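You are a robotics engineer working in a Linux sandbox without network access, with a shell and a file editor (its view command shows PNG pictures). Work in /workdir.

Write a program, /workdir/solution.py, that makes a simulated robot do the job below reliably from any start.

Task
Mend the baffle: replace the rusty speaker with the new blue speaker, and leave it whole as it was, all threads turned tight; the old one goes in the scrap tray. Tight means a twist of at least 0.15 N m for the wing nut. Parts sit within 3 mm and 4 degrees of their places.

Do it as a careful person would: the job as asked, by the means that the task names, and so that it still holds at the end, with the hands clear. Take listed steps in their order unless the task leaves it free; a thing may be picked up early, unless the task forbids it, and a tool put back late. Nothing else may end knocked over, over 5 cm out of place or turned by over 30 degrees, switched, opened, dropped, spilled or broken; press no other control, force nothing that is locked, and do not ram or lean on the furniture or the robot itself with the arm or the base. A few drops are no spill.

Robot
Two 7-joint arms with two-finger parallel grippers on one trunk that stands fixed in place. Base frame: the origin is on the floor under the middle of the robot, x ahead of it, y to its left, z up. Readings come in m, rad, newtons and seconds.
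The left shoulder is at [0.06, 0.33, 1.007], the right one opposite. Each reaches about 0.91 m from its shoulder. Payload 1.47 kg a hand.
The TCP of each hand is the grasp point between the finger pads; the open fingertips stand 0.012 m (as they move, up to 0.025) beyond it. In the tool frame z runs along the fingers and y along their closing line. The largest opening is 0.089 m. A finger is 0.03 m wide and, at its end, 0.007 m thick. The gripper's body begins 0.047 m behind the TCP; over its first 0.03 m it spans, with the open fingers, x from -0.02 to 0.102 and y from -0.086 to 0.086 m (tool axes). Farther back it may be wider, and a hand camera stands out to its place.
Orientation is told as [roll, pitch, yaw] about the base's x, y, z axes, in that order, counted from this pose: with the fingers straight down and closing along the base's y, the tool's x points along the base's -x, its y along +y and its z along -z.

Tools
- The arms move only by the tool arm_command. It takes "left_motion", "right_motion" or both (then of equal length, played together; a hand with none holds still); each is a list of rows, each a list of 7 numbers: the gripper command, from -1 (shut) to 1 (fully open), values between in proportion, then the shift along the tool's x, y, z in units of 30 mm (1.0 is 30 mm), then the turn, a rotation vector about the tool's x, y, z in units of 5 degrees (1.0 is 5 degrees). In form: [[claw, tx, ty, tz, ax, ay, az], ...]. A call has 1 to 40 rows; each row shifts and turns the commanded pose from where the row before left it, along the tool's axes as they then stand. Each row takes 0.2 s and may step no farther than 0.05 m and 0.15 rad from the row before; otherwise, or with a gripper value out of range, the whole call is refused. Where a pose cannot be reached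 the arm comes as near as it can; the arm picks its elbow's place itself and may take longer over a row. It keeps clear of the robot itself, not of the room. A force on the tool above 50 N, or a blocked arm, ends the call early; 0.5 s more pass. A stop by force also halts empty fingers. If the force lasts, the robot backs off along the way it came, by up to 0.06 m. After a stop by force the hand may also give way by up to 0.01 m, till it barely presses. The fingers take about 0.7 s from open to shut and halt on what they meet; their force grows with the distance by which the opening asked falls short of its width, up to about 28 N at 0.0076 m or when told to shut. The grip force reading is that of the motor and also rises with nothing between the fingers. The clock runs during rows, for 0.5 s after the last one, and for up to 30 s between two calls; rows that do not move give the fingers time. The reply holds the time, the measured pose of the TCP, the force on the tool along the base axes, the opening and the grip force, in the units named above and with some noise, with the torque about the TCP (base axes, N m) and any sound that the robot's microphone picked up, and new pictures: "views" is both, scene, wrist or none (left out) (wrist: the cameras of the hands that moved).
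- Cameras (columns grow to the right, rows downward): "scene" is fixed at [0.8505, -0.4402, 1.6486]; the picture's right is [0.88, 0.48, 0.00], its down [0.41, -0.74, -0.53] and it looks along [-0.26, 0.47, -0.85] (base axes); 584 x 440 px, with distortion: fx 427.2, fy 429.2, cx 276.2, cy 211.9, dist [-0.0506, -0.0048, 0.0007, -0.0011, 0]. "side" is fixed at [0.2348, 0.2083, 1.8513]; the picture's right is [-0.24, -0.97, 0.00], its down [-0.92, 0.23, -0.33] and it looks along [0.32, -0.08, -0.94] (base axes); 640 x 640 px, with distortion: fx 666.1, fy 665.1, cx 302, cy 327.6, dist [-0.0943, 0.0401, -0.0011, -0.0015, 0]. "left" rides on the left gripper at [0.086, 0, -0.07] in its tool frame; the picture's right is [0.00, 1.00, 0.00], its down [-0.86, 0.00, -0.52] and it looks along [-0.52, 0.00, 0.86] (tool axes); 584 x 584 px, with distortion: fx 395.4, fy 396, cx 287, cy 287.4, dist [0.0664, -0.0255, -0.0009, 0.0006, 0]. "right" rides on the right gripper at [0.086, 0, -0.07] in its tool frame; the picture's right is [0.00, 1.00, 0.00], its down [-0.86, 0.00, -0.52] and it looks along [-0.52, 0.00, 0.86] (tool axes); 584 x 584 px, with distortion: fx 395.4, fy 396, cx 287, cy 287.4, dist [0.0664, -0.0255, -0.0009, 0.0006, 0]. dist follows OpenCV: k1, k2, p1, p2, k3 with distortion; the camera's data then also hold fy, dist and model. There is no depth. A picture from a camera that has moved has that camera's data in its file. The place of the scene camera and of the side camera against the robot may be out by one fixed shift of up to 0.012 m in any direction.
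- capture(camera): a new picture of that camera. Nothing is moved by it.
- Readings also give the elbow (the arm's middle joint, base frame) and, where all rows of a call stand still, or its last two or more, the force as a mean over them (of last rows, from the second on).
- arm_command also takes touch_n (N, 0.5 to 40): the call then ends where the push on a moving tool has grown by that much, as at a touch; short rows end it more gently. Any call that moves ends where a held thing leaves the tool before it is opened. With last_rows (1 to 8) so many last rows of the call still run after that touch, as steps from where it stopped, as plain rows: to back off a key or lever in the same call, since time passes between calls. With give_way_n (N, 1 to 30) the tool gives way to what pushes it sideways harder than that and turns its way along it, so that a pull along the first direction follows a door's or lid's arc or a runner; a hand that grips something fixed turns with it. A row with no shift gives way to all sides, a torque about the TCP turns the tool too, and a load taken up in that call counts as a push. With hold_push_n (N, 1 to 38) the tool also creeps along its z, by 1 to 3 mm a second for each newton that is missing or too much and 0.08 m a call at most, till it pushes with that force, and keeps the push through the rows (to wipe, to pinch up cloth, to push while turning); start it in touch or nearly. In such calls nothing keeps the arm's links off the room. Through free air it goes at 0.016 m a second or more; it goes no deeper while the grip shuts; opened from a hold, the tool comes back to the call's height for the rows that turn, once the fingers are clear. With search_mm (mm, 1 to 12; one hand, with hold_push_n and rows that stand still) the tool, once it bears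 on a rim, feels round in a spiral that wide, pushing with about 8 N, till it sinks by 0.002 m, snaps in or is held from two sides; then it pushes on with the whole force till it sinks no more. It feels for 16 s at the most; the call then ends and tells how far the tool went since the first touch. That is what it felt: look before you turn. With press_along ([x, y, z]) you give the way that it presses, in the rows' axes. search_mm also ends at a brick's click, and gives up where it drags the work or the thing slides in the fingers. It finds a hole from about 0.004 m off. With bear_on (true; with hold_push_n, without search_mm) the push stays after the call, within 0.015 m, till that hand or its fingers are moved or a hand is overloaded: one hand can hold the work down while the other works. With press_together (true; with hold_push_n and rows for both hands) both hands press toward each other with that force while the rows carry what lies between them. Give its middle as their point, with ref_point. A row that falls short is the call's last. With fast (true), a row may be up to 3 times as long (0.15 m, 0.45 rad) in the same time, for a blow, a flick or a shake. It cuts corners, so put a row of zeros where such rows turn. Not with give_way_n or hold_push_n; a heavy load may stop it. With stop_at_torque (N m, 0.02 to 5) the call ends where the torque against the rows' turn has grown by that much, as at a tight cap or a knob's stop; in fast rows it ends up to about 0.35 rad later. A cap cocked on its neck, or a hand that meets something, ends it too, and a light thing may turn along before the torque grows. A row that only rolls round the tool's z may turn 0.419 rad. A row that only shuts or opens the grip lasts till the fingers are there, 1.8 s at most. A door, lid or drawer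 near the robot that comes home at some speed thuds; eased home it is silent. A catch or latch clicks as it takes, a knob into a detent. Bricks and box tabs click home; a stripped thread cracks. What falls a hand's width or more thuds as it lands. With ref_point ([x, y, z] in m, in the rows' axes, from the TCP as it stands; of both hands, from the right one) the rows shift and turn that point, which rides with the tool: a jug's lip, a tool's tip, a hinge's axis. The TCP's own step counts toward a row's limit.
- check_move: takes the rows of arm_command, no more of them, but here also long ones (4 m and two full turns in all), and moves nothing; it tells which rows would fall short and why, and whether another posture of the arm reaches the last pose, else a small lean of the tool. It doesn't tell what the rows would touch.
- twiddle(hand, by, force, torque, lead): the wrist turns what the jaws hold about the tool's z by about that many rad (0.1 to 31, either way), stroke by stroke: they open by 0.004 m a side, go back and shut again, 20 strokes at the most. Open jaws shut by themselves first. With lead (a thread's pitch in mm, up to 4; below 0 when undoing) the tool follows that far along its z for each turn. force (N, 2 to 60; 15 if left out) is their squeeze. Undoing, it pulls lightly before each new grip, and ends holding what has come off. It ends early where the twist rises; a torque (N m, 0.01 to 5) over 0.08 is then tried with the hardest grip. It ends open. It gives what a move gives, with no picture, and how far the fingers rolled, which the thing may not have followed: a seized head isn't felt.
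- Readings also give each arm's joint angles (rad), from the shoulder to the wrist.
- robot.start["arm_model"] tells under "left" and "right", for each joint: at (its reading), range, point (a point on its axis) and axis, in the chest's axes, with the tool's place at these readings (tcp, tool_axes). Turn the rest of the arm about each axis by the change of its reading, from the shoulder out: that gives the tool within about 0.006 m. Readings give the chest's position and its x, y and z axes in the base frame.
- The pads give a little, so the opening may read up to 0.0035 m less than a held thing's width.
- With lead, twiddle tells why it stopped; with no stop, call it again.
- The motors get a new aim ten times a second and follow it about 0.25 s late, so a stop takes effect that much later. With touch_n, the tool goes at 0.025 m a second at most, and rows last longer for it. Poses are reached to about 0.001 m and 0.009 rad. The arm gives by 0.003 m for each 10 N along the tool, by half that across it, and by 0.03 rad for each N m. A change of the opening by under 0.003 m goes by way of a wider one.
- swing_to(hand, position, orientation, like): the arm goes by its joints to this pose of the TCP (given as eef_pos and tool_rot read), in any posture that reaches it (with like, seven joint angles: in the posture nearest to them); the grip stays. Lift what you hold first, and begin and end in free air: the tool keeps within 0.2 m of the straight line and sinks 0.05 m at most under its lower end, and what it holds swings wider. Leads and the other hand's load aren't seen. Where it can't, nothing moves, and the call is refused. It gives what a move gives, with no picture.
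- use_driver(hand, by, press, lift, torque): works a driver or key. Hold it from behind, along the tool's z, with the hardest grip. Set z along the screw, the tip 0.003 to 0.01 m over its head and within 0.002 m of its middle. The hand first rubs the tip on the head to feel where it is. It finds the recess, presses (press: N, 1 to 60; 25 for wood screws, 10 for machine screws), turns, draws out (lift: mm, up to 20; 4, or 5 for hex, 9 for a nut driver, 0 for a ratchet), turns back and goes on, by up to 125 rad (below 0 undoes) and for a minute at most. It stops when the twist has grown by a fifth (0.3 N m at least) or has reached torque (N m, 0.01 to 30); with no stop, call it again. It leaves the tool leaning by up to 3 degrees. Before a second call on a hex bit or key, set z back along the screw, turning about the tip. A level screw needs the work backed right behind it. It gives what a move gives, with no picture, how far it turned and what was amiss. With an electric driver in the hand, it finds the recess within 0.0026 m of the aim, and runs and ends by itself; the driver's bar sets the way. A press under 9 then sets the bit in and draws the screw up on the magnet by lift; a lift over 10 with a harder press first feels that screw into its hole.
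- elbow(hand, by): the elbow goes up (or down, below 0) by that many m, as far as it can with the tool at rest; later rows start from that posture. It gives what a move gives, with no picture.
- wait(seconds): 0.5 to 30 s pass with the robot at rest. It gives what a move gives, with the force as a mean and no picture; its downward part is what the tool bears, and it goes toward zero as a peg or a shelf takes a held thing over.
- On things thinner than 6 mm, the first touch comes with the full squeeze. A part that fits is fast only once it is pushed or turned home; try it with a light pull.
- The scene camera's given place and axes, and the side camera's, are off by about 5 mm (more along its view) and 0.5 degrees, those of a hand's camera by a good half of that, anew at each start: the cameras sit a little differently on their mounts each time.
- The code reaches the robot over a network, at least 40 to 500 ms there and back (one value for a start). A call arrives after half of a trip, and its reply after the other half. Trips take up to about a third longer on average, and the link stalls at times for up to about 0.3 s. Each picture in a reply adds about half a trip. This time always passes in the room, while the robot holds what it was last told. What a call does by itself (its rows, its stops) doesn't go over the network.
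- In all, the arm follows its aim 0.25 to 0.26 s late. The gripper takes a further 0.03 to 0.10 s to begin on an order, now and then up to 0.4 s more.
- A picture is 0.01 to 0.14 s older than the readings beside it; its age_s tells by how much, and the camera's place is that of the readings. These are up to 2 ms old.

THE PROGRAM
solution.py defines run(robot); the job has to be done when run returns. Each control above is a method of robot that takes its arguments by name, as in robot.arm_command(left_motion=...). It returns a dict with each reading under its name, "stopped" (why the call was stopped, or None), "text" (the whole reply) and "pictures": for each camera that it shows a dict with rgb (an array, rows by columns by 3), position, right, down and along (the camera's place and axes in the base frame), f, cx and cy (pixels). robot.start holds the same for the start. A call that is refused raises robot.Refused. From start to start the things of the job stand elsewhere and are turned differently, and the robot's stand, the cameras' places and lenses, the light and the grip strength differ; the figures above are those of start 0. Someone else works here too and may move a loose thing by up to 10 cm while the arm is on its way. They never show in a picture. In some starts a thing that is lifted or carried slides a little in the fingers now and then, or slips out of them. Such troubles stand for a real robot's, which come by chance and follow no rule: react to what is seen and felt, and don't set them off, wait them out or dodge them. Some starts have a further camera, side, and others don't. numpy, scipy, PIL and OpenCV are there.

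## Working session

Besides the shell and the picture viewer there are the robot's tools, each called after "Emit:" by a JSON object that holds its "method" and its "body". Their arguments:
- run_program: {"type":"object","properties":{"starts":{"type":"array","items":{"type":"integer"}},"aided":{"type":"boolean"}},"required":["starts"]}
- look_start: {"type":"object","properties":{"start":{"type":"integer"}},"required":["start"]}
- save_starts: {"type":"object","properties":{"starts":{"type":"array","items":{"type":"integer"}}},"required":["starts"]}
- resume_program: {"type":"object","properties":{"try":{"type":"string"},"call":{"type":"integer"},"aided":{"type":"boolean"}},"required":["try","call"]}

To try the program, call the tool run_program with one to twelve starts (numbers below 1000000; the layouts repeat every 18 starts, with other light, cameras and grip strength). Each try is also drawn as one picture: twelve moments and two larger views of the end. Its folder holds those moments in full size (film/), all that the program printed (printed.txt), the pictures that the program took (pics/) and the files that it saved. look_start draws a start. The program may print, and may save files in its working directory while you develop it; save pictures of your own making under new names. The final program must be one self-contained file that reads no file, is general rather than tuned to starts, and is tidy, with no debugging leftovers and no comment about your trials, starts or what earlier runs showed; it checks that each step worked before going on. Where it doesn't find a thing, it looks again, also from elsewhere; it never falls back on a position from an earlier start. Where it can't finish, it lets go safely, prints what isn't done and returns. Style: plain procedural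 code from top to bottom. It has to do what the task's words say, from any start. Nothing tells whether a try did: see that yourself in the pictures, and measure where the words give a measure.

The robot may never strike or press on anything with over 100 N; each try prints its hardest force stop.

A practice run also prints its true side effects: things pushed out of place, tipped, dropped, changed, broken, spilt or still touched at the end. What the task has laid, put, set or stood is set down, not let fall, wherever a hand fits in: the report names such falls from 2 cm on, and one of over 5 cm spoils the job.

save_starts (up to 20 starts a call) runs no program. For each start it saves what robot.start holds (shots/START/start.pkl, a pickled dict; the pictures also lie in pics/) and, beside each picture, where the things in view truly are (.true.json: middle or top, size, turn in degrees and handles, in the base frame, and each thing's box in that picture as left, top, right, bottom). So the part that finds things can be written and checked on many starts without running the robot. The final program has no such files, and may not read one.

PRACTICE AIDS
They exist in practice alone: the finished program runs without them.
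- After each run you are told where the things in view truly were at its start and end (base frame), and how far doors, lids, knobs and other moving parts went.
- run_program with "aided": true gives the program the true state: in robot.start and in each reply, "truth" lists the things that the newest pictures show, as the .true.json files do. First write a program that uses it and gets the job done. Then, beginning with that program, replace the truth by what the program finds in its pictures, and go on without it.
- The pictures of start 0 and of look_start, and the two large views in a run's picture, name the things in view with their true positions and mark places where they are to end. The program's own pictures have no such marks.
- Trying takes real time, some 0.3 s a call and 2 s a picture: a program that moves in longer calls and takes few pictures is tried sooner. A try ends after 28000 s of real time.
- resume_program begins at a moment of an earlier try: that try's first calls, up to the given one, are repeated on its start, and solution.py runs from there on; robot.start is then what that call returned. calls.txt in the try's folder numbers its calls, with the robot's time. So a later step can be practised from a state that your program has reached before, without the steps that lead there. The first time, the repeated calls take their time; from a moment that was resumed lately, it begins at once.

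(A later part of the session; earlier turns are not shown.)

```bash
cd /workdir; cat dev/p3_job.py
```

```text
# ---------------------------------------------------------------- getting ready
# Each step looks first. It returns True when it finds its work done; else it works on it and is called again.

def on_board(height, offset=(0, 0), yaw=0.0):
    return seen['board'] @ pose_of([*offset, height], yaw)


def survey():
    start = world['robot'].start
    for hand in SIDES:
        unfold(hand)
    views = [make_view(name, picture, start) for name, picture in start['pictures'].items()] + fixed_views()
    for name in ('board', 'tray', 'blue speaker'):
        seen[name] = table_wide(views, name)[0]
        log('survey', name, desc(seen[name]), true(views[-1], name))  #DEV
    find('left', 'blue speaker')
    world['home'] = find('left', 'board')
    return True


def outline(pose, half, corners):
    angles = np.arange(0, 2 * np.pi, np.pi / 24)
    points = np.c_[np.cos(angles), np.sin(angles), 0 * angles]
    return at(pose, half * (points / abs(points).max(1, keepdims=True) if corners else points))


def working_place(board):
    """The nearest place for the board where the upright hand reaches every nut, clear of the other things."""
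    x, y = grid(0.11, 0.005)
    shifts = np.stack([x, y, 0 * x], -1).reshape(-1, 1, 3)
    wrists = at(board, [[*np.multiply(corner, offset), 0.07 + WRIST] for corner in CORNERS for offset in (STUD_SPACING, PARKING)])
    short = np.linalg.norm(wrists + shifts - shoulder('left'), axis=2).max(1) - REACH + 0.014
    loose = [name for name in ('blue speaker', 'ring') if name in seen and apart(seen[name][:3, 3], board[:3, 3]) > BOARD_HALF]
    others = np.concatenate([outline(seen['tray'], TRAY_HALF, True), *[outline(seen[name], RING_OUTER, False) for name in loose]])
    beyond = abs(at(np.linalg.inv(board), others - shifts)[..., :2]) - BOARD_HALF
    gap = np.linalg.norm(np.maximum(beyond, 0), axis=2).min(1)
    cost = np.linalg.norm(shifts[:, 0], axis=1) + 10 * np.maximum(short, 0) + 5 * np.maximum(0.016 - gap, 0)
    return pose_of(shifts[cost.argmin(), 0]) @ board


def magnet_grasp(hand, speaker, goal, turn=0.0):
    """The tool's pose on a speaker's magnet, leaning as much as it takes to reach the goal too."""
    tops = [over_table(pose[:3, 3], CARRY_HEIGHTS['speaker'] + MAGNET_GRIP) for pose in (speaker, goal)]
    lean = max(least_lean(hand, top) for top in tops) / np.cos(turn)
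    heading = bearing(hand, speaker[:3, 3]) + turn - yaw_of(speaker)
    return speaker @ pose_of(UP * (MAGNET_GRIP + 0.01 * lean), heading, (0, -lean, 0)) @ DOWN


def slide_board(goal):
    """Slides the board by the magnet of the speaker that sits in it."""
    pick_up('left', 'board', magnet_grasp('left', on_board(RECESS_FLOOR), goal), WIDEST)
    move('left', tool_for('left', goal), step=0.004, touch_n=20)
    release('left', WIDEST)
    seen['board'] = pose_of(over_table(seen['board'][:3, 3], 0), yaw_of(seen['board']))
    find('left', 'board')


def find_board():
    """Looks at the board; if someone else has moved it, the place where it belongs moves along."""
    before, board = seen['board'], find('left', 'board')
    if apart(before[:3, 3], board[:3, 3]) > 0.02:
        world['home'] = board @ between(before, world['home'])
    return board


def board_in_reach(slack=0.008):
    board = find_board()
    goal = working_place(board)
    log('working place', desc(goal))  #DEV
    if apart(goal[:3, 3], board[:3, 3]) < slack:
        return True
    slide_board(goal)
    return False


def calibrate():
    """Measures the table's height by touch, the left camera's place on its mount, and how the old label lies."""
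    middle = on_board(WOOD_TOP)[:3, 3]
    views = []
    for back, turns in ((0.19, (-2.3, -0.8, 0.8, 2.3)), (0.13, (2.3, 0.8, -0.8, -2.3))):
        for turn, aside in zip(turns, (0.04, -0.04, 0.04, -0.04)):
            views.append(look('left', at(pointing('left', middle, turn), [-0.03, aside, 0]), back, turn))
    board, agree = fit(views, 'board', seen['board'], np.add(FLAT, [0, 0, 0.01, 0, 0, 0]), (25, 14, 7, 3))
    log('calibrate', desc(board), agree, true(views[0], 'board'))  #DEV
    if agree < 0.7:
        find('left', 'board')
        return False
    seen['board'] = board
    travel('left', raised(parking(CORNERS[0]), finger_length(0) + 0.012) @ DOWN, 0)
    if not shift('left', -UP * 0.024, step=0.001, touch_n=2):
        raise Setback('the board is not under the fingers')
    table = tool('left')[2, 3] - finger_length(0) - WOOD_TOP
    if abs(table - board[2, 3]) > 0.009:
        raise Setback('the fingers met something other than the board')
    world['table'] = table
    seen['board'], agree = fit(views, 'board', raised(board, table - board[2, 3]), FLAT)
    mount['left'] = views[0]['error']
    seen['rusty speaker'], _ = fit(views, 'rusty speaker', on_board(RECESS_FLOOR), [0.002, 0.002, 0, 0, 0, 0], (3, 3))
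    seen['ring'] = on_board(RING_SEAT)
    world['label'] = label_print(views[4:], seen['rusty speaker'])
    log('calibrated', desc(seen['board']), agree, (mount['left'] * 1000).round(1), desc(seen['rusty speaker']))  #DEV
    return True


# ---------------------------------------------------------------- wing nuts

def stud_of(corner):
    return on_board(STUD_TOP, np.multiply(corner, STUD_SPACING))[:3, 3]


def parking(corner):
    """Where the nut of that corner waits on the board, with its x pointing outward."""
    return on_board(WOOD_TOP, PARKING * corner, corner[1] * np.pi / 2)


def wings_toward(nut, heading):
    """A nut's pose, counted from the wing that points nearer to that heading."""
    return pose_of(nut[:3, 3], heading + wrap(yaw_of(nut) - heading, np.pi))


def close_view(place, heading):
    travel('left', pose_of(over_table(place, 0.09), heading) @ DOWN, WING_CLEAR)
    return snap('left')


def nut_on(corner):
    """The pose of the nut on that corner's stud, or None."""
    stud = stud_of(corner)
    view = close_view(stud, bearing('left', stud))
    nut, overlap = fit_nut([view], [pose_of(stud - UP * 0.011, yaw) for yaw in np.arange(6) * np.pi / 6], [UP], stud)
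    log('  nut on', corner, desc(nut), 'overlap %.2f' % overlap, true(view, 'wing nut', stud))  #DEV
    if overlap < 0.25:
        return None
    return pose_of(over_table(stud, np.clip(nut[2, 3] + 0.001 - world['table'], NUT_SEAT, NUT_FREE)), yaw_of(nut))


def nut_at(place):
    """The pose of a nut that stands upright near that pose, or None."""
    view = close_view(place[:3, 3], yaw_of(place))
    spots = brass_spots(view, place[:3, 3], 0.03, place[2, 3] + 0.007)
    if not spots:
        log('  no nut at', desc(place), true(view, 'wing nut'))  #DEV
        return None
    guesses = [pose_of(spot - UP * 0.007, yaw) for spot in spots for yaw in np.arange(6) * np.pi / 6]
    nut, overlap = fit_nut([view], guesses, np.eye(3)[:2])
    log('  nut at', desc(nut), 'overlap %.2f' % overlap, true(view, 'wing nut', place[:3, 3]))  #DEV
    return wings_toward(nut, yaw_of(place)) if overlap > 0.6 else None


def stray_spots(corner):
    """Where brass shows around a corner of the board, but for the studs and the other corners' parking places."""
    taken = [stud_of(other) for other in CORNERS] + [parking(other)[:3, 3] for other in CORNERS if other != corner]
    for turn in (0, 2.1, -2.1):
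        middle = at(pointing('left', parking(corner)[:3, 3], turn), [0.03, 0, 0])
        view = look('left', middle, 0.22, turn)
        for level in (WOOD_TOP, 0):
            for place in brass_spots(view, middle, 0.2, world['table'] + level + 0.007):
                offset = at(np.linalg.inv(seen['board']), place)[:2]
                if (max(abs(offset)) < BOARD_HALF) == (level > 0) and all(apart(place, other) > 0.012 for other in taken):
                    yield pose_of(over_table(place, level), yaw_of(seen['board']) + np.arctan2(offset[1], offset[0]))


def loose_nut(corner):
    """The pose of a corner's nut that is off its stud: at its parking place, or wherever it has got to."""
    nut, strays = nut_at(parking(corner)), stray_spots(corner)
    while nut is None:
        place = next(strays, None)
        if place is None:
            raise Setback('a wing nut is nowhere to be seen')
        nut = nut_at(place)
    return nut


def turns_between(nut, height):
    """How many half turns a nut on its thread is from that height."""
    return abs(nut[2, 3] - world['table'] - height) / (PITCH / 2)


def work_nut(nut, way, strokes, torque, step=0.052):
    """Turns a nut by half turns (way 1 undoes it) with its wings loose between the fingers.

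    Returns its new pose, and how far it had turned when the twist reached that torque, or None.
    """
    place, facing = nut[:3, 3] + UP * WING_GRIP, bearing('left', nut[:3, 3])
    travel('left', pose_of(place, yaw_of(wings_toward(nut, facing))) @ DOWN, WING_CLEAR)
    grip('left', SLOT)
    turned, stopped = 0.0, None
    for stroke in range(strokes):
        if stroke:
            back = route('left', pointing('left', place, -way * STROKE), 0.052)
            play('left', [(WING_CLEAR, pose) for pose in [aim['left'], *back, back[-1]]] + [(SLOT, back[-1])], fast=True)
        place[2] = world['table'] + WING_GRIP + np.clip(place[2] + way * PITCH / 2 - WING_GRIP - world['table'], NUT_SEAT, NUT_FREE)
        start = turn_of('left', aim['left'])
        for _ in range(3):
            stopped = move('left', pointing('left', place, way * STROKE), step, SLOT, stop_at_torque=torque)
            if stopped is None or 'torque' in stopped:
                break
        turned += max(abs(turn_of('left', tool('left')) - start) - 2 * STROKE + np.pi, 0)
        nut = pose_of(place - UP * WING_GRIP, yaw_of(tool('left') @ DOWN) - way * 0.2)
        if stopped:
            break
    grip('left', WING_CLEAR)
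    if stopped and 'torque' not in stopped:
        raise Setback('a wing nut cannot be turned')
    log('  turned %.2f' % turned, stopped)  #DEV
    return nut, turned if stopped else None


def bring_nut(nut, goal):
    """Grips a nut by its hub, with the camera over the wing that its x points to, and carries it over the goal."""
    grasp = raised(nut, HUB_GRIP) @ DOWN
    travel('left', raised(grasp, WING_GRIP - HUB_GRIP + 0.002), WING_CLEAR)
    grip('left', NARROW)
    move('left', grasp, step=0.002, touch_n=4)
    take_hold('left', 'wing nut', nut)
    load['left']['hold'][1, 3] = 0
    if apart(nut[:3, 3], goal[:3, 3]) > 0.055:
        load['left']['height'] = world['table'] + CARRY_HEIGHTS['ring']
    lift('left', 5)
    carry('left', goal)


def park_nut(nut, corner):
    bring_nut(nut, parking(corner))
    lower('left', parking(corner), 2)
    release('left', NARROW)


def remove_nut(corner):
    if not board_in_reach(0.02):
        return False
    nut = nut_on(corner)
    if nut is not None:
        nut, jammed = work_nut(nut, 1, min(round(turns_between(nut, NUT_FREE)) + 6, 15), 0.7)
        if jammed is not None:
            raise Setback('a wing nut does not come loose')
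        park_nut(wings_toward(pose_of(over_table(nut[:3, 3], NUT_FREE), yaw_of(nut)), yaw_of(parking(corner))), corner)
    nut = loose_nut(corner)
    if apart(nut[:3, 3], parking(corner)[:3, 3]) < 0.01:
        return True
    park_nut(nut, corner)
    return False


def put_nut_on(corner):
    nut = loose_nut(corner)
    if apart(nut[:3, 3], parking(corner)[:3, 3]) > 0.01:
        park_nut(nut, corner)
        nut = loose_nut(corner)
    goal = pose_of(over_table(stud_of(corner), NUT_FREE), yaw_of(nut))
    bring_nut(nut, goal)
    gap = lower('left', goal, 2.5, 0.011)
    if gap > 0.002:
        gap = feel_in('left', goal, 5, 3)
    log('  nut gap %.1f' % (gap * 1000))  #DEV
    if abs(gap) > 0.002:
        raise Setback('a wing nut does not go on its stud')
    release('left', WING_CLEAR)


def start_nut(corner):
    """Puts a nut on its stud and runs it down to just above the ring, which one nut alone would tip."""
    if not board_in_reach(0.02):
        return False
    nut = nut_on(corner)
    if nut is None:
        put_nut_on(corner)
        nut = nut_on(corner)
    if nut is None:
        return False
    work_nut(nut, -1, max(int(turns_between(nut, NUT_SEAT) - 1), 1), SNUG)
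    nut = nut_on(corner)
    return nut is not None and nut[2, 3] < world['table'] + NUT_FREE - 0.0015


def seat_nut(corner, torque, give):
    """Turns a nut till it resists with that torque; it is done if it turned no farther than the give."""
    find_board()
    nut = nut_on(corner)
    if nut is None:
        start_nut(corner)
        return False
    nut, turned = work_nut(nut, -1, 8, torque, 0.052 if torque == SNUG else 0.018)
    return turned is not None and turned < give


# ---------------------------------------------------------------- the ring

def tab_grasp(ring):
    return ring @ pose_of([-TAB_RADIUS, 0, TAB_GRIP], np.pi / 2) @ DOWN


def free_place():
    """A bare place on the table, within reach, on which the ring can wait."""
    blue = find('left', 'blue speaker')
    middle, half, cell = shoulder('left') + [0.55, 0.1, 0], 0.45, 0.005
    views = [world['view'], look('left', over_table(blue[:3, 3] + [-0.03, 0.2, 0], 0), 0.3)] + fixed_views()
    bare = np.max([weight * np.prod(from_above([view], kind, middle, half, world['table'], cell), 0)
                   for view in views for kind, weight in (('mat', 1.0), ('blue', 0.9))], 0)
    x, y = grid(half, cell)
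    points = np.stack([x + middle[0], y + middle[1], np.full_like(x, world['table'])], -1)
    from_blue = np.linalg.norm(points - blue[:3, 3], axis=2) - SPEAKER_RADIUS
    from_board = abs(at(np.linalg.inv(seen['board']), points)[..., :2]).max(2) - BOARD_HALF
    cost = np.where(np.minimum(from_blue, from_board) < 0.012, 10, 1 - bare).astype(np.float32)
    u, v = grid(0.125, cell)
    choices = []
    for yaw in np.arange(-0.3, 1.2, 0.1):
        along, across = u * np.cos(yaw) + v * np.sin(yaw), v * np.cos(yaw) - u * np.sin(yaw)
        lugs = np.hypot(abs(along) - STUD_SPACING, abs(across) - STUD_SPACING) < 0.02
        footprint = (lugs | (np.hypot(u, v) < RING_OUTER + 0.01)).astype(np.float32)
        total = cv2.filter2D(cost, -1, footprint / footprint.sum(), borderType=cv2.BORDER_REPLICATE)
        wrists = points + at(tab_grasp(pose_of(UP * CARRY_HEIGHTS['ring'], yaw)), -UP * WRIST) - shoulder('left')
        total += 10 * np.maximum(np.linalg.norm(wrists, axis=2) - REACH + 0.005, 0) + 0.03 * from_board
        total += 0.02 * abs(yaw - np.arctan2(wrists[..., 1], wrists[..., 0]))
        best = np.unravel_index(total.argmin(), total.shape)
        choices.append((total[best], pose_of(points[best], yaw)))
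    total, place = min(choices, key=lambda choice: choice[0])
    log('free place', desc(place), total)  #DEV
    cv2.imwrite('free.png', cv2.circle(np.clip(255 - cost * 200, 0, 255).astype(np.uint8), tuple(int(c) for c in (place[:2, 3] - middle[:2] + half) / cell), 18, 100))  #DEV
    if total > 0.3:
        raise Setback('there is no free place for the ring')
    return place


def remove_ring():
    ring = find('left', 'ring')
    if ring[2, 3] < world['table'] + 0.005 and tilt_of(ring) < 0.05:
        return True
    goal = free_place()
    pick_up('left', 'ring', tab_grasp(ring), NARROW)
    lift('left', 9)
    measure_hold('left')
    carry('left', goal)
    measure_hold('left')
    if lower('left', goal, 3) > 0.005:
        raise Setback('the ring does not reach the table')
    release('left', NARROW)
    return False


def sits(part, goal):
    miss = between(goal, part)
    return np.linalg.norm(miss[:3, 3]) < 0.0025 and np.linalg.norm(rotvec_of(miss)) < np.radians(2.5)


def fit_ring():
    find_board()
    ring = find('left', 'ring')
    goal = on_board(RING_SEAT)
    if sits(ring, squared_up(goal, yaw_of(ring))):
        return True
    pick_up('left', 'ring', tab_grasp(ring), NARROW)
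    lift('left', 9)
    measure_hold('left')
    carry('left', goal)
    measure_hold('left')
    over_studs = STUD_TOP - RING_SEAT + 0.004
    for _ in range(5):
        move('left', tool_for('left', raised(goal, over_studs + 0.004)), step=0.005, touch_n=6)
        check_hold('left')
        measure_hold('left')
        gap = lower('left', goal, 3, over_studs)
        if gap > 0.003:
            gap = feel_in('left', goal, 4, 3)
        ring = measure_hold('left')
        log('  ring gap %.1f' % (gap * 1000), desc(between(goal, ring)))  #DEV
        if ring[2, 3] - goal[2, 3] < 0.004 and tilt_of(ring) < 0.05:
            release('left', NARROW)
            return False
    raise Setback('the ring does not go on its studs')


# ---------------------------------------------------------------- the speakers

def scrap_old_speaker():
    name = 'rusty speaker'
    leans = {hand: max(least_lean(hand, over_table(seen[thing][:3, 3], 0.135)) for thing in (name, 'tray')) for hand in SIDES}
    hand = 'left' if leans['left'] <= max(leans['right'], 0.3) else 'right'
    if hand not in mount:
        board = find_board()
        view = look(hand, board[:3, 3])
        if fit([view], 'board', board, np.zeros(6), (25, 14, 7, 3))[1] > 0.7:
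            mount[hand] = view['error']
        log('right camera', mount.get(hand))  #DEV
    tray = find(hand, 'tray')
    speaker = find(hand, name)
    offset = between(tray, speaker)[:3, 3]
    if max(abs(offset[:2])) < 0.03 and offset[2] < TRAY_FLOOR + 0.005:
        return True
    pick_up(hand, name, magnet_grasp(hand, speaker, tray), WIDEST)
    lift(hand, 14)
    yaw = yaw_of(measure_hold(hand)) - turn_of(hand, aim[hand]) + bearing(hand, tray[:3, 3]) - bearing(hand, speaker[:3, 3])
    goal = pose_of(over_table(tray[:3, 3], TRAY_FLOOR), yaw)
    carry(hand, goal)
    measure_hold(hand)
    if lower(hand, goal, 3.5) > 0.005:
        raise Setback('the rusty speaker does not reach the floor of the tray')
    release(hand, WIDEST)
    return False


def with_label(speaker):
    """A speaker's pose, turned so that its label lies in it as the old label lay on the board."""
    turn, match = label_turn(label_print([world['view']], speaker), world['label'])
    log('  label %.1f match %.2f' % (np.degrees(turn), match))  #DEV
    return speaker @ pose_of(yaw=turn) if match > 0.5 else speaker


def fit_new_speaker():
    name = 'blue speaker'
    find_board()
    speaker = seen[name] = with_label(find('left', name))
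    goal = on_board(RECESS_FLOOR)
    if sits(speaker, goal):
        return True
    twist = wrap(yaw_of(goal) - yaw_of(speaker) - bearing('left', goal[:3, 3]) + bearing('left', speaker[:3, 3]))
    grasp = magnet_grasp('left', speaker, goal, np.clip(twist, -2.7, 2.7) - twist)
    while stretch('left', raised(goal, 0.036) @ between(speaker, grasp)) > REACH and abs(twist) > 0.1:
        goal, twist = goal @ pose_of(yaw=-0.2 * twist), 0.8 * twist
    pick_up('left', name, grasp, WIDEST)
    lift('left', 14)
    measure_hold('left')
    carry('left', goal)
    load['left']['hold'] = between(tool('left'), with_label(measure_hold('left')))
    gap = lower('left', goal, 3)
    if gap > 0.003:
        gap = feel_in('left', goal, 6, 4)
    log('  speaker gap %.1f' % (gap * 1000))  #DEV
    if gap > 0.003:
        raise Setback('the blue speaker does not go into the recess')
    release('left', WIDEST)
    return False


# ---------------------------------------------------------------- the job

def put_board_back():
    board, home = find_board(), world['home']
    if apart(board[:3, 3], home[:3, 3]) < 0.003 and abs(wrap(yaw_of(board) - yaw_of(home))) < 0.03:
        return True
    slide_board(pose_of(over_table(home[:3, 3], 0), yaw_of(home)))
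    return False


def inspect():
    """Checks that the ring and the new speaker have stayed in their places."""
    find_board()
    ring, speaker = find('left', 'ring'), find('left', 'blue speaker')
    log('inspect', desc(between(seen['board'], ring)), desc(between(seen['board'], speaker)))  #DEV
    return sits(ring, squared_up(on_board(RING_SEAT), yaw_of(ring))) and sits(speaker, on_board(RECESS_FLOOR))


def finish(step, arguments):
    """Calls a step till it finds its work done, and says whether it came to that."""
    for _ in range(7):
        log('=====', step.__name__, arguments)  #DEV
        try:
            if step(*arguments):
                return True
        except (Setback, world['robot'].Refused) as setback:
            print('Setback:', setback)
            log('SETBACK', setback)  #DEV
            for hand in SIDES:
                back_off(hand)
    return False


def run(robot):
    world.update(robot=robot, reading=robot.start, table=0.74)
    world['fixed cameras'] = [name for name in robot.start['pictures'] if name not in SIDES]
    for hand in SIDES:
        aim[hand], jaws[hand] = tool(hand), WIDEST
    steps = [('find the parts', survey), ('bring the board within reach', board_in_reach), ('measure the board', calibrate),
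             *[('take the wing nuts off', remove_nut, corner) for corner in CORNERS],
             ('take the ring off', remove_ring), ('scrap the rusty speaker', scrap_old_speaker),
             ('fit the blue speaker', fit_new_speaker), ('put the ring on', fit_ring),
             *[('put the wing nuts on', start_nut, corner) for corner in CORNERS],
             *[('tighten the wing nuts', seat_nut, corner, torque, give)
               for torque, give in ((SNUG, np.inf), (TIGHT, np.inf), (PROOF, 0.4)) for corner in CORNERS],
             ('put the board back', put_board_back), ('see that all parts sit right', inspect)]
    while steps and finish(steps[0][1], steps[0][2:]):
        del steps[0]
    for hand in SIDES:
        back_off(hand)
        move(hand, rest_pose(hand), 0.04, WIDEST)
    print('Not done: ' + '; '.join(dict.fromkeys(step[0] for step in steps)) if steps else 'The baffle is mended.')
```

```bash
cd /workdir; cat dev/x_torque.py; ls runs; cat runs/011_start6/printed.txt | head -60
```

```text
def curve(corner, way, top, most=30, d=0.08):
    find_board()
    nut = nut_on(corner)
    place, facing = nut[:3, 3] + UP * WING_GRIP, bearing('left', nut[:3, 3])
    travel('left', pose_of(place, yaw_of(wings_toward(nut, facing - way * 1.0))) @ DOWN, WING_CLEAR)
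    grip('left', SLOT)
    y0 = yaw_of(tool('left') @ DOWN); out = []
    for k in range(most):
        goal = aim['left'] @ pose_of(yaw=-way * d)
        play('left', [(SLOT, goal)] * 2)
        T = [world['reading']['left_ft_torque'][2]]
        for _ in range(2):
            world['reading'] = world['robot'].wait(seconds=0.5); world['calls'] += 1
            T.append(world['reading']['left_ft_torque'][2])
        out.append('%.2f:%.2f' % (abs(wrap(yaw_of(tool('left') @ DOWN) - y0)), np.mean(T)))
        if 'crack' in world['reading']['text']: out.append('CRACK')
        if abs(np.mean(T)) > top or abs(turn_of('left', aim['left'])) > 2.7: break
    log('CURVE', corner, way, ' '.join(out))
    grip('left', WING_CLEAR)
    nut_on(corner)

def slide_test(lift_by, by):
    find('left', 'board')
    goal = pose_of(by) @ seen['board']
    pick_up('left', 'board', magnet_grasp('left', on_board(RECESS_FLOOR), goal), WIDEST)
    log('SLIDE', lift_by, by)
    shift('left', UP * lift_by, step=0.001)
    for k in range(4):
        shift('left', np.array(by) / 4, step=0.004, touch_n=35)
    shift('left', -UP * lift_by, step=0.001)
    release('left', WIDEST)
    seen['board'] = pose_of(over_table(seen['board'][:3, 3], 0), yaw_of(seen['board']))
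    find('left', 'board')

def run(robot):
    world.update(robot=robot, reading=robot.start, table=0.74)
    world['fixed cameras'] = [name for name in robot.start['pictures'] if name not in SIDES]
    for hand in SIDES:
        aim[hand], jaws[hand] = tool(hand), WIDEST
    for step in (survey, board_in_reach, calibrate):
        finish(step, ())
    x = world['home'][0, 3]
    if x > 0.69:
        for lift_by in (0.0, 0.0015, 0.003):
            slide_test(lift_by, [0.07, -0.02, 0])
            slide_test(lift_by, [-0.07, 0.02, 0])
        curve(CORNERS[0], 1, 1.0, 20)
        curve(CORNERS[1], -1, 0.9, 30, 0.12)
        curve(CORNERS[1], -1, 0.9, 30, 0.12)
        curve(CORNERS[1], -1, 0.9, 30, 0.12)
        return
    for corner in CORNERS:
        find_board()
        work_nut(nut_on(corner), 1, 3, 0.7)
    tight = 0.28 if x > 0.63 else 0.4
    for torque in (SNUG, tight):
        for corner in CORNERS:
            log('PASS', corner, torque)
            seat_nut(corner, torque, np.inf)
    for corner in CORNERS:
        curve(corner, -1, 0.45, 10)
002_start0
003_start0
004_start0
004_start1
004_start15
004_start3
004_start6
005_start0
005_start4
005_start9
006_start0
006_start2
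006_start4
006_start9
007_start0
007_start10
007_start14
007_start9
009_start0
009_start1
009_start10
009_start3
010_start11
010_start12
010_start13
010_start14
010_start15
010_start2
010_start4
010_start5
010_start6
010_start7
010_start8
010_start9
011_start14
011_start4
011_start6
```

View /workdir/start0/pics/000_scene.png

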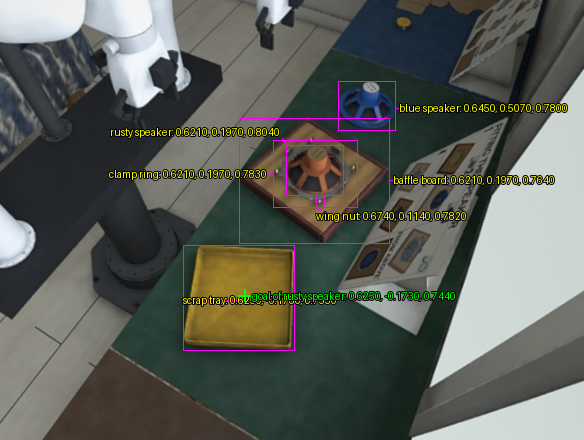

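```bash
cd /workdir/runs; grep -h "CURVE\|PASS\|turned" 011_start*/log.txt | cut -c1-400; grep -h "free place" 0*/log.txt; cat 010_start8/printed.txt
```

```text
  112   turned 9.01 None
  147   turned 6.28 None
  184   turned 6.28 None
  221   turned 9.11 None
  221 PASS (-1, -1) 0.1
  264   turned 10.24 stopped in row 4 (left hand): the torque grew by the amount asked; the commanded pose is now the measured one
  264 PASS (1, 1) 0.1
  294   turned 5.72 stopped in row 9 (left hand): the torque grew by the amount asked; the commanded pose is now the measured one
  294 PASS (-1, 1) 0.1
  329   turned 6.77 stopped in row 4 (left hand): the torque grew by the amount asked; the commanded pose is now the measured one
  329 PASS (1, -1) 0.1
  366   turned 9.24 stopped in row 10 (left hand): the torque grew by the amount asked; the commanded pose is now the measured one
  366 PASS (-1, -1) 0.4
  391   turned 1.23 stopped in row 12 (left hand): the torque grew by the amount asked; the commanded pose is now the measured one
  391 PASS (1, 1) 0.4
  424   turned 1.68 stopped in row 13 (left hand): the torque grew by the amount asked; the commanded pose is now the measured one
  424 PASS (-1, 1) 0.4
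  451   turned 1.94 stopped in row 17 (left hand): the torque grew by the amount asked; the commanded pose is now the measured one
  451 PASS (1, -1) 0.4
  484   turned 1.80 stopped in row 16 (left hand): the torque grew by the amount asked; the commanded pose is now the measured one
  543 CURVE (-1, -1) -1 0.08:-0.01 0.16:-0.01 0.24:0.02 0.32:0.06 0.40:0.15 0.47:0.19 0.55:0.22 0.64:0.26 0.71:0.30 0.79:0.29
  607 CURVE (1, 1) -1 0.07:0.02 0.15:0.07 0.23:0.08 0.31:0.11 0.39:0.13 0.47:0.15 0.55:0.17 0.63:0.20 0.71:0.20 0.79:0.23
  672 CURVE (-1, 1) -1 0.08:0.03 0.16:0.04 0.24:0.07 0.32:0.17 0.39:0.24 0.47:0.27 0.55:0.34 0.63:0.29 0.71:0.31 0.79:0.42
  736 CURVE (1, -1) -1 0.08:-0.00 0.16:0.00 0.23:0.30 0.31:0.32 0.39:0.32 0.47:0.31 0.55:0.32 0.63:0.36 0.71:0.37 0.79:0.37
  124   turned 8.58 None
  158   turned 8.91 None
  193   turned 8.80 None
  226   turned 8.72 None
  226 PASS (-1, -1) 0.1
  267   turned 10.12 stopped in row 4 (left hand): the torque grew by the amount asked; the commanded pose is now the measured one
  267 PASS (1, 1) 0.1
  302   turned 8.23 stopped in row 7 (left hand): the torque grew by the amount asked; the commanded pose is now the measured one
  302 PASS (-1, 1) 0.1
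  342   turned 9.59 stopped in row 4 (left hand): the torque grew by the amount asked; the commanded pose is now the measured one
  342 PASS (1, -1) 0.1
  376   turned 8.80 stopped in row 9 (left hand): the torque grew by the amount asked; the commanded pose is now the measured one
  376 PASS (-1, -1) 0.28
  397   turned 0.40 stopped in row 6 (left hand): the torque grew by the amount asked; the commanded pose is now the measured one
  397 PASS (1, 1) 0.28
  426   turned 1.36 stopped in row 6 (left hand): the torque grew by the amount asked; the commanded pose is now the measured one
  426 PASS (-1, 1) 0.28
  450   turned 0.99 stopped in row 10 (left hand): the torque grew by the amount asked; the commanded pose is now the measured one
  450 PASS (1, -1) 0.28
  478   turned 0.93 stopped in row 8 (left hand): the torque grew by the amount asked; the commanded pose is now the measured one
  530 CURVE (-1, -1) -1 0.08:-0.01 0.15:0.00 0.24:0.02 0.31:0.09 0.39:0.17 0.47:0.23 0.55:0.22 0.63:0.24 0.71:0.23 0.79:0.25
  586 CURVE (1, 1) -1 0.08:0.01 0.16:0.00 0.24:0.04 0.32:0.13 0.40:0.15 0.48:0.14 0.55:0.15 0.63:0.16 0.71:0.19 0.80:0.21
  643 CURVE (-1, 1) -1 0.08:0.00 0.16:0.01 0.24:0.06 0.31:0.12 0.40:0.15 0.47:0.23 0.55:0.23 0.63:0.22 0.71:0.24 0.79:0.25
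  701 CURVE (1, -1) -1 0.08:0.01 0.16:-0.00 0.24:0.00 0.32:0.09 0.40:0.14 0.48:0.16 0.55:0.18 0.63:0.19 0.72:0.19 0.79:0.22
  377 CURVE (-1, -1) 1 0.08:-0.01 0.15:-0.01 0.24:-0.06 0.31:-0.07 0.39:-0.04 0.48:-0.05 0.56:-0.03 0.64:-0.02 0.72:-0.02 0.80:-0.03 0.88:-0.01 0.96:-0.03 1.03:-0.03 1.12:-0.01 1.20:-0.03 1.28:-0.02 1.36:-0.01 1.44:-0.01 1.52:-0.01 1.59:-0.03
  521 CURVE (1, 1) -1 0.11:0.01 0.24:0.01 0.35:0.08 0.48:0.03 0.59:0.08 0.72:0.10 0.84:0.09 0.96:0.11 1.07:0.08 1.19:0.12 1.32:0.14 1.43:0.17 1.55:0.16 1.67:0.19 1.79:0.24 1.91:0.24 2.03:0.22 2.15:0.23 2.27:0.26 2.39:0.28 2.51:0.29 2.63:0.30 2.75:0.34 2.87:0.36 2.99:0.38 3.11:0.11 3.05:0.25 2.94:0.29 2.81:0.40 2.69:0.46
  663 CURVE (1, 1) -1 0.12:0.01 0.24:0.01 0.35:0.27 0.47:0.27 0.59:0.30 0.71:0.37 0.83:0.42 0.95:0.37 1.07:0.30 1.19:0.34 1.31:0.33 1.44:0.29 1.55:0.23 1.67:0.19 1.80:0.04 1.92:0.11 2.04:0.04 2.16:0.03 2.28:-0.07 2.40:-0.13 2.52:-0.19 2.65:-0.29 2.77:-0.39 2.89:-0.28 3.00:-0.14 3.13:0.01 3.04:0.01 2.92:-0.02 2.80:0.01 2.68:0.08
  802 CURVE (1, 1) -1 0.12:0.00 0.24:0.03 0.36:0.16 0.48:0.26 0.59:0.33 0.71:0.38 0.83:0.36 0.95:0.36 1.08:0.25 1.20:0.28 1.32:0.26 1.44:0.18 1.56:0.17 1.68:0.08 1.80:0.13 1.92:0.04 2.04:0.00 2.16:-0.11 2.29:-0.14 2.41:-0.24 2.53:-0.32 2.65:-0.32 2.77:-0.21 2.88:-0.09 3.00:0.01 3.12:0.01 3.05:0.02 2.93:0.01 2.81:0.12 2.69:0.19
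  576 free place (745.2 669.9 740.0 y40.1 t0.0) 0.06713158
  596 free place (535.2 664.9 740.0 y28.6 t0.0) 0.06495378
  694 free place (820.0 395.1 740.0 y5.7 t0.0) 0.005451207
  719 free place (820.1 390.0 740.0 y5.7 t0.0) 0.0054455283
  527 free place (455.0 635.0 739.8 y40.1 t0.0) 0.030239565
  613 free place (649.8 634.9 739.8 y28.6 t0.0) 0.015522317
  588 free place (800.1 350.0 739.8 y0.0 t0.0) 0.004438437
  701 free place (549.7 505.0 739.9 y17.2 t0.0) 0.009293069
  571 free place (615.1 564.9 740.0 y22.9 t0.0) 0.0092135
  642 free place (795.0 485.1 740.0 y11.5 t0.0) 0.0044015455
  647 free place (640.1 564.8 740.1 y22.9 t0.0) 0.013853201
  611 free place (550.0 680.3 739.8 y34.4 t0.0) 0.039594777
  630 free place (549.9 535.0 739.8 y22.9 t0.0) 0.009022433
  587 free place (825.0 320.1 740.0 y0.0 t0.0) 0.0045255115
  663 free place (639.9 654.8 739.9 y28.6 t0.0) 0.058114894
  582 free place (439.8 434.8 740.0 y11.5 t0.0) 0.004819729
  639 free place (740.1 -5.0 739.7 y-17.2 t0.0) 0.00682196
  705 free place (740.1 -5.0 739.7 y-17.2 t0.0) 0.00682196
  773 free place (740.1 -5.0 739.7 y-17.2 t0.0) 0.00682196
  840 free place (740.1 -5.0 739.7 y-17.2 t0.0) 0.00682196
  906 free place (740.1 -5.0 739.7 y-17.2 t0.0) 0.00682196
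  972 free place (740.1 -5.0 739.7 y-17.2 t0.0) 0.00682196
 1039 free place (740.1 -5.0 739.7 y-17.2 t0.0) 0.00682196
  572 free place (549.9 555.0 740.0 y22.9 t0.0) 0.00856387
Setback: the ring does not reach the table
Setback: the ring does not reach the table
Setback: the ring does not reach the table
Setback: the ring does not reach the table
Setback: the ring does not reach the table
Setback: the ring does not reach the table
Setback: the ring does not reach the table
Not done: take the ring off; scrap the rusty speaker; fit the blue speaker; put the ring on; put the wing nuts on; tighten the wing nuts; put the board back; see that all parts sit right
```

```bash
cd /workdir/runs; grep -A40 "SLIDE 0.0 " 011_start6/log.txt | cut -c1-260 | head -70; cat ../dev/rv.py; cat ../dev/data.py | head -50
```

```text
  114 SLIDE 0.0 [0.07, -0.02, 0]
  116     . 66 l 2 (623.2 128.1 838.6 y-19.6 t0.4) miss [ 0.3  0.5 -0. ] F [1.4, 4.6, 1.7] T [-0.54, 0.34, -0.19] op 52.1 gf 25 j7 0.08
  118     . 67 l 6 (635.3 121.9 838.2 y-19.8 t1.0) miss [-5.2 -0.9 -0.4] F [-7.8, 4.1, 2.7] T [-0.39, 0.38, -0.14] op 52.1 gf 26 j7 0.08
  120     . 68 l 6 (653.2 116.3 838.0 y-19.8 t0.8) miss [-3.  -1.2 -0.5] F [-7.6, 2.9, 2.7] T [-0.11, 0.26, -0.12] op 52.1 gf 26 j7 0.07
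  122     . 69 l 6 (671.6 109.9 837.3 y-19.8 t0.6) miss [-1.  -2.2 -1. ] F [-6.0, 1.5, 1.4] T [0.53, -0.13, 0.21] op 52.1 gf 26 j7 0.07
  124     . 70 l 6 (688.8 104.8 836.8 y-19.9 t0.6) miss [-1.  -1.5 -1.2] F [-5.4, 0.9, -0.2] T [0.39, -0.11, 0.4] op 52.1 gf 25 j7 0.06
  125     . 71 l 2 (688.8 104.8 836.8 y-19.9 t0.7) miss [-0.6 -1.  -0.7] F [-5.3, 1.0, -0.1] T [0.59, -0.12, 0.17] op 52.1 gf 26 j7 0.06
  126     . 72 l 1 (688.8 104.8 836.8 y-19.8 t0.6) miss [-0.4 -0.6 -0.5] F [0.2, -0.2, 1.6] T [-0.02, -0.03, -0.03] op 88.5 gf 0 j7 0.06
  128     . 73 l 4 (690.6 106.2 888.0 y-19.9 t0.1) miss [1.5 1.  3.1] F [-0.1, 0.8, -0.1] T [0.01, 0.05, 0.01] op 88.5 gf 0 j7 0.05
  130     . 74 l 3 (705.0 99.1 940.7 y-19.8 t3.7) miss [0.6 0.9 1.2] F [0.1, 0.6, 0.5] T [0.0, 0.01, 0.0] op 88.5 gf 0 j7 0.05
  131   fit board (686.4 105.4 739.9 y-3.4 t0.0) agree 1.00 from (687.4 104.3 739.9 y-3.6 t0.0) [#76 true 687 106 foot 740 y-93.0 t0]
  133     . 77 l 2 (707.5 98.6 939.4 y-19.8 t2.5) miss [ 0.4  0.7 -0.3] F [-0.1, -0.2, 0.7] T [0.01, 0.0, 0.0] op 88.5 gf 0 j7 0.05
  134   fit board (686.5 105.3 739.9 y-3.4 t0.0) agree 1.00 from (686.4 105.4 739.9 y-3.4 t0.0) [#79 true 687 106 foot 740 y-93.0 t0]
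  137     . 80 l 3 (688.4 105.5 893.9 y-19.8 t0.3) miss [1.9 0.2 0. ] F [-0.5, 0.0, 0.1] T [-0.02, 0.0, -0.01] op 88.5 gf 0 j7 0.06
  138   fit board (686.5 105.3 739.9 y-3.4 t0.0) agree 1.00 from (686.5 105.3 739.9 y-3.4 t0.0) [#82 true 687 106 foot 740 y-93.0 t0]
  142     . 83 l 13 (687.0 105.7 839.7 y-19.8 t0.3) miss [0.5 0.4 0.8] F [-0.2, -0.7, 0.0] T [-0.03, -0.01, -0.02] op 88.5 gf 0 j7 0.06
  144     . 84 l 1 (686.9 105.6 839.5 y-19.8 t0.3) miss [0.2 0.1 0.3] F [0.2, -0.2, 0.2] T [-0.45, 0.15, -0.42] op 51.8 gf 26 j7 0.06
  144 SLIDE 0.0 [-0.07, 0.02, 0]
  145     . 85 l 2 (686.9 105.6 839.4 y-19.8 t0.3) miss [0.1 0.1 0.1] F [0.6, 0.0, -0.4] T [-0.42, 0.17, -0.46] op 51.8 gf 26 j7 0.06
  147     . 86 l 6 (671.0 111.1 839.4 y-19.8 t0.3) miss [1.7 0.6 0.1] F [4.7, -1.5, -0.6] T [-0.44, 0.06, -0.35] op 51.8 gf 26 j7 0.07
  149     . 87 l 6 (654.6 115.6 839.4 y-19.8 t0.4) miss [ 2.2 -0.1  0. ] F [7.1, -3.1, -0.4] T [0.27, -0.28, 0.16] op 51.8 gf 26 j7 0.07
  151     . 88 l 6 (637.2 121.5 839.5 y-19.7 t0.5) miss [1.5 0.8 0.1] F [6.3, -1.0, 0.3] T [-0.61, 0.09, -0.14] op 51.8 gf 26 j7 0.07
  153     . 89 l 6 (620.1 126.8 839.6 y-19.7 t0.3) miss [1.4 0.8 0.2] F [5.3, -3.0, 0.8] T [0.5, -0.37, 0.17] op 51.8 gf 26 j7 0.08
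  154     . 90 l 2 (619.8 126.8 839.8 y-19.7 t0.3) miss [0.6 0.5 0.3] F [3.2, -0.9, 0.4] T [-0.43, 0.16, -0.35] op 51.8 gf 26 j7 0.08
  156     . 91 l 1 (619.7 126.9 839.9 y-19.7 t0.3) miss [0.3 0.4 0.3] F [-0.4, -1.0, 0.3] T [0.03, 0.0, -0.02] op 88.2 gf 0 j7 0.08
  158     . 92 l 4 (618.0 125.9 884.2 y-19.7 t0.1) miss [-1.5 -0.7 -0.7] F [-0.4, -0.3, 0.6] T [-0.02, 0.02, 0.0] op 88.2 gf 0 j7 0.07
  159     . 93 l 3 (645.6 117.0 939.5 y-19.7 t0.1) miss [-2.1  0.5 -0.4] F [-0.3, 1.3, -0.4] T [0.02, 0.01, -0.02] op 88.2 gf 0 j7 0.06
  161   fit board (620.1 126.3 739.9 y-3.7 t0.0) agree 1.00 from (619.5 126.7 739.9 y-3.3 t0.0) [#95 true 621 126 foot 740 y-94.0 t0]
  163     . 96 l 2 (647.2 116.0 939.6 y-20.2 t0.2) miss [-1.1 -0.1 -0.3] F [1.0, -0.9, -0.7] T [0.0, 0.01, 0.04] op 88.2 gf 0 j7 0.05
  164   fit board (620.1 126.2 739.9 y-3.7 t0.0) agree 1.00 from (620.1 126.3 739.9 y-3.7 t0.0) [#98 true 621 126 foot 740 y-94.0 t0]
  166     . 99 l 3 (619.6 126.4 893.9 y-20.1 t0.1) miss [-0.5  0.2  0. ] F [1.0, 0.4, 0.3] T [-0.02, -0.04, -0.02] op 88.2 gf 0 j7 0.06
  168   fit board (619.8 126.2 739.9 y-3.7 t0.0) agree 1.00 from (620.1 126.2 739.9 y-3.7 t0.0) [#101 true 621 126 foot 740 y-94.0 t0]
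  172     . 102 l 13 (619.9 127.1 838.7 y-20.1 t0.2) miss [ 0.1  0.9 -0.2] F [0.6, 0.1, 0.8] T [-0.01, -0.02, 0.03] op 88.2 gf 0 j7 0.07
  174     . 103 l 1 (619.9 126.7 838.9 y-20.1 t0.1) miss [0.1 0.2 0.1] F [0.4, 0.7, 0.2] T [-0.51, 0.17, -0.39] op 52.2 gf 26 j7 0.07
  174 SLIDE 0.0015 [0.07, -0.02, 0]
  175     . 104 l 3 (619.8 126.7 838.9 y-20.1 t0.2) miss [-0.1  0.1 -1.5] F [-0.1, -1.6, -1.9] T [0.57, -0.26, 0.22] op 52.2 gf 26 j7 0.07
  177     . 105 l 6 (635.2 121.6 838.7 y-20.2 t0.6) miss [-2.1 -0.  -1.1] F [-6.7, 2.7, 0.0] T [-0.47, 0.4, -0.18] op 52.2 gf 26 j7 0.07
  179     . 106 l 6 (652.4 116.1 838.4 y-20.2 t0.6) miss [-1.7 -0.5 -1. ] F [-5.9, 2.5, -1.8] T [-0.38, 0.25, -0.34] op 52.2 gf 26 j7 0.07
  181     . 107 l 6 (669.0 111.6 838.2 y-20.1 t0.7) miss [-2.   0.2 -0.9] F [-8.4, 2.5, 0.6] T [-0.29, 0.37, -0.3] op 52.2 gf 26 j7 0.06
  183     . 108 l 6 (687.2 107.2 838.0 y-20.2 t0.5) miss [-0.6  0.7 -0.8] F [-6.5, 2.8, 0.2] T [0.24, 0.0, 0.12] op 52.2 gf 26 j7 0.05
  185     . 109 l 3 (687.3 107.1 838.0 y-20.1 t0.5) miss [-0.3  0.4  1. ] F [-7.1, 2.0, 0.0] T [0.37, -0.02, 0.39] op 52.2 gf 26 j7 0.05
  187     . 110 l 1 (687.4 107.1 838.0 y-20.1 t0.5) miss [-0.1  0.2  0.6] F [0.2, -0.3, -0.4] T [0.0, -0.03, 0.02] op 88.2 gf 0 j7 0.05
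  188     . 111 l 4 (690.4 106.5 887.2 y-20.1 t0.4) miss [ 2.9 -0.4  2.3] F [-0.4, 0.2, -0.7] T [-0.03, 0.02, 0.01] op 88.2 gf 0 j7 0.05
  190     . 112 l 3 (707.4 99.9 939.7 y-19.6 t2.6) miss [ 0.2  0.  -0. ] F [-0.4, -0.9, -0.5] T [0.02, 0.01, -0.02] op 88.2 gf 0 j7 0.05
  191   fit board (685.8 107.4 739.9 y-3.8 t0.0) agree 1.00 from (686.5 107.3 739.9 y-3.7 t0.0) [#114 true 686 108 foot 740 y-94.0 t0]
  193     . 115 l 2 (707.4 100.7 941.1 y-19.6 t2.6) miss [0.9 0.7 1.4] F [-0.4, -0.1, 0.2] T [0.01, 0.03, -0.03] op 88.2 gf 0 j7 0.04
  195   fit board (685.9 107.3 739.9 y-3.8 t0.0) agree 1.00 from (685.8 107.4 739.9 y-3.8 t0.0) [#117 true 686 108 foot 740 y-94.0 t0]
  197     . 118 l 3 (686.2 108.6 894.8 y-19.6 t0.2) miss [0.3 1.3 0.9] F [-0.1, -0.7, -1.0] T [0.0, 0.0, -0.04] op 88.2 gf 0 j7 0.05
  198   fit board (685.8 107.3 739.9 y-3.8 t0.0) agree 1.00 from (685.9 107.3 739.9 y-3.8 t0.0) [#120 true 686 108 foot 740 y-94.0 t0]
  202     . 121 l 13 (686.4 108.2 838.6 y-19.6 t0.2) miss [ 0.6  0.9 -0.3] F [0.8, 0.2, -0.5] T [0.03, 0.05, -0.02] op 88.2 gf 0 j7 0.06
  204     . 122 l 1 (686.1 107.8 838.5 y-19.4 t0.2) miss [ 0.1  0.2 -0.3] F [0.5, 0.3, -0.1] T [-0.39, 0.18, -0.47] op 52.0 gf 26 j7 0.07
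  204 SLIDE 0.0015 [-0.07, 0.02, 0]
  206     . 123 l 3 (686.1 107.8 838.5 y-19.3 t0.2) miss [ 0.   0.1 -1.7] F [1.7, -0.1, -2.9] T [-0.53, 0.23, -0.15] op 52.0 gf 26 j7 0.07
  208     . 124 l 6 (669.1 113.3 839.0 y-19.3 t0.2) miss [ 0.5  0.6 -0.6] F [2.4, -1.8, -5.6] T [0.35, -0.2, 0.26] op 52.0 gf 26 j7 0.07
  210     . 125 l 6 (653.4 117.7 838.9 y-19.3 t0.3) miss [ 2.1 -0.2 -0.5] F [3.9, -1.6, -6.0] T [0.52, -0.2, 0.08] op 52.0 gf 26 j7 0.07
  212     . 126 l 6 (636.2 122.6 839.3 y-19.3 t0.2) miss [ 1.7 -0.2  0.1] F [4.1, -0.6, -5.4] T [0.32, -0.32, 0.2] op 52.0 gf 26 j7 0.08
  214     . 127 l 6 (619.3 127.7 839.5 y-19.3 t0.4) miss [ 1.7 -0.1  0.3] F [4.7, -1.2, -6.8] T [0.38, -0.21, 0.29] op 52.0 gf 25 j7 0.08
  216     . 128 l 3 (618.8 127.7 839.7 y-19.2 t0.4) miss [ 0.6 -0.   1.9] F [2.9, 0.5, -0.4] T [-0.39, 0.13, -0.32] op 52.0 gf 26 j7 0.08
import pickle,sys,os
exec(''.join(open('/workdir/dev/'+f).read() for f in ('p0_head.py','p1_see.py','p2_move.py','p3_job.py')))
np.set_printoptions(suppress=True,linewidth=200)
def log(*w): print(*w)
def rv(run,n):
    cam,pic,r,truth,m,s,a,j,l,w=pickle.load(open('/workdir/runs/%s/v%04d.pkl'%(run,n),'rb'))
    for d,e in ((mount,m),(seen,s),(aim,a),(jaws,j),(load,l),(world,w)): d.clear();d.update(e)
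    world['reading']=r
    v=make_view(cam,dict(pic,rgb=cv2.imdecode(pic['rgb'],1)),r);v['truth']=truth;v['number']=n
    return v
def draw(v,name=None,pose=None):
    im=v['rgb'].copy()
    im[v['free']==0]=im[v['free']==0]//2+np.array([60,0,0],np.uint8)
    for kind,e in EDGES.get(name,[]):
        P,uv,n,_=trace(v,kind,e,pose,3)
        for a,b in zip(project(v,at(pose,P)),uv):
            cv2.circle(im,tuple(int(c) for c in b.round()),1,(0,255,0) if np.linalg.norm(a-b)<1 else (255,0,255),-1)
    cv2.putText(im,str(v['number']),(3,16),0,0.6,(255,255,0),2)
    return im
def sheet(ims,cols=3,scale=1):
    ims=[cv2.resize(i,(int(584*scale),int(584*scale)),interpolation=cv2.INTER_AREA) for i in ims]
    ims+=[0*ims[0]]*(-len(ims)%cols)
    cv2.imwrite('/tmp/m.png',np.vstack([np.hstack(ims[k:k+cols]) for k in range(0,len(ims),cols)])[...,::-1])
if __name__=='__main__':
    sheet([draw(rv(sys.argv[1],int(n))) for n in sys.argv[2:]],3 if len(sys.argv)<9 else 4,1 if len(sys.argv)<9 else 0.72)
import pickle,json,glob,numpy as np,cv2
def start(i):
    s=pickle.load(open(f'/workdir/shots/{i}/start.pkl','rb'));th={}
    for f in glob.glob(f'/workdir/shots/{i}/pics/*.true.json')+glob.glob(f'/workdir/shots/{i%18}/pics/*.true.json'):
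        for t in json.load(open(f))['things']:
            th.setdefault(t['name'],{})[tuple(t.get('centre',t.get('top')))]=t
    return s,{k:list(v.values()) for k,v in th.items()}
def shot(run,name):
    d=pickle.load(open(f'/workdir/runs/{run}/{name}.pkl','rb'));th={}
    for t in d['r'].get('truth',[]):th.setdefault(t['name'],[]).append(t)
    return d['pic'],d['last'],th
def proj(pic,P):
    q=(np.asarray(P)-pic['position'])@np.array([pic['right'],pic['down'],pic['along']]).T
    x,y=q[...,0]/q[...,2],q[...,1]/q[...,2];k1,k2,p1,p2,k3=pic['dist'];r2=x*x+y*y
    g=1+k1*r2+k2*r2*r2+k3*r2**3
    return np.stack([pic['f']*(x*g+2*p1*x*y+p2*(r2+2*x*x))+pic['cx'],pic['fy']*(y*g+p1*(r2+2*y*y)+2*p2*x*y)+pic['cy']],-1)
```

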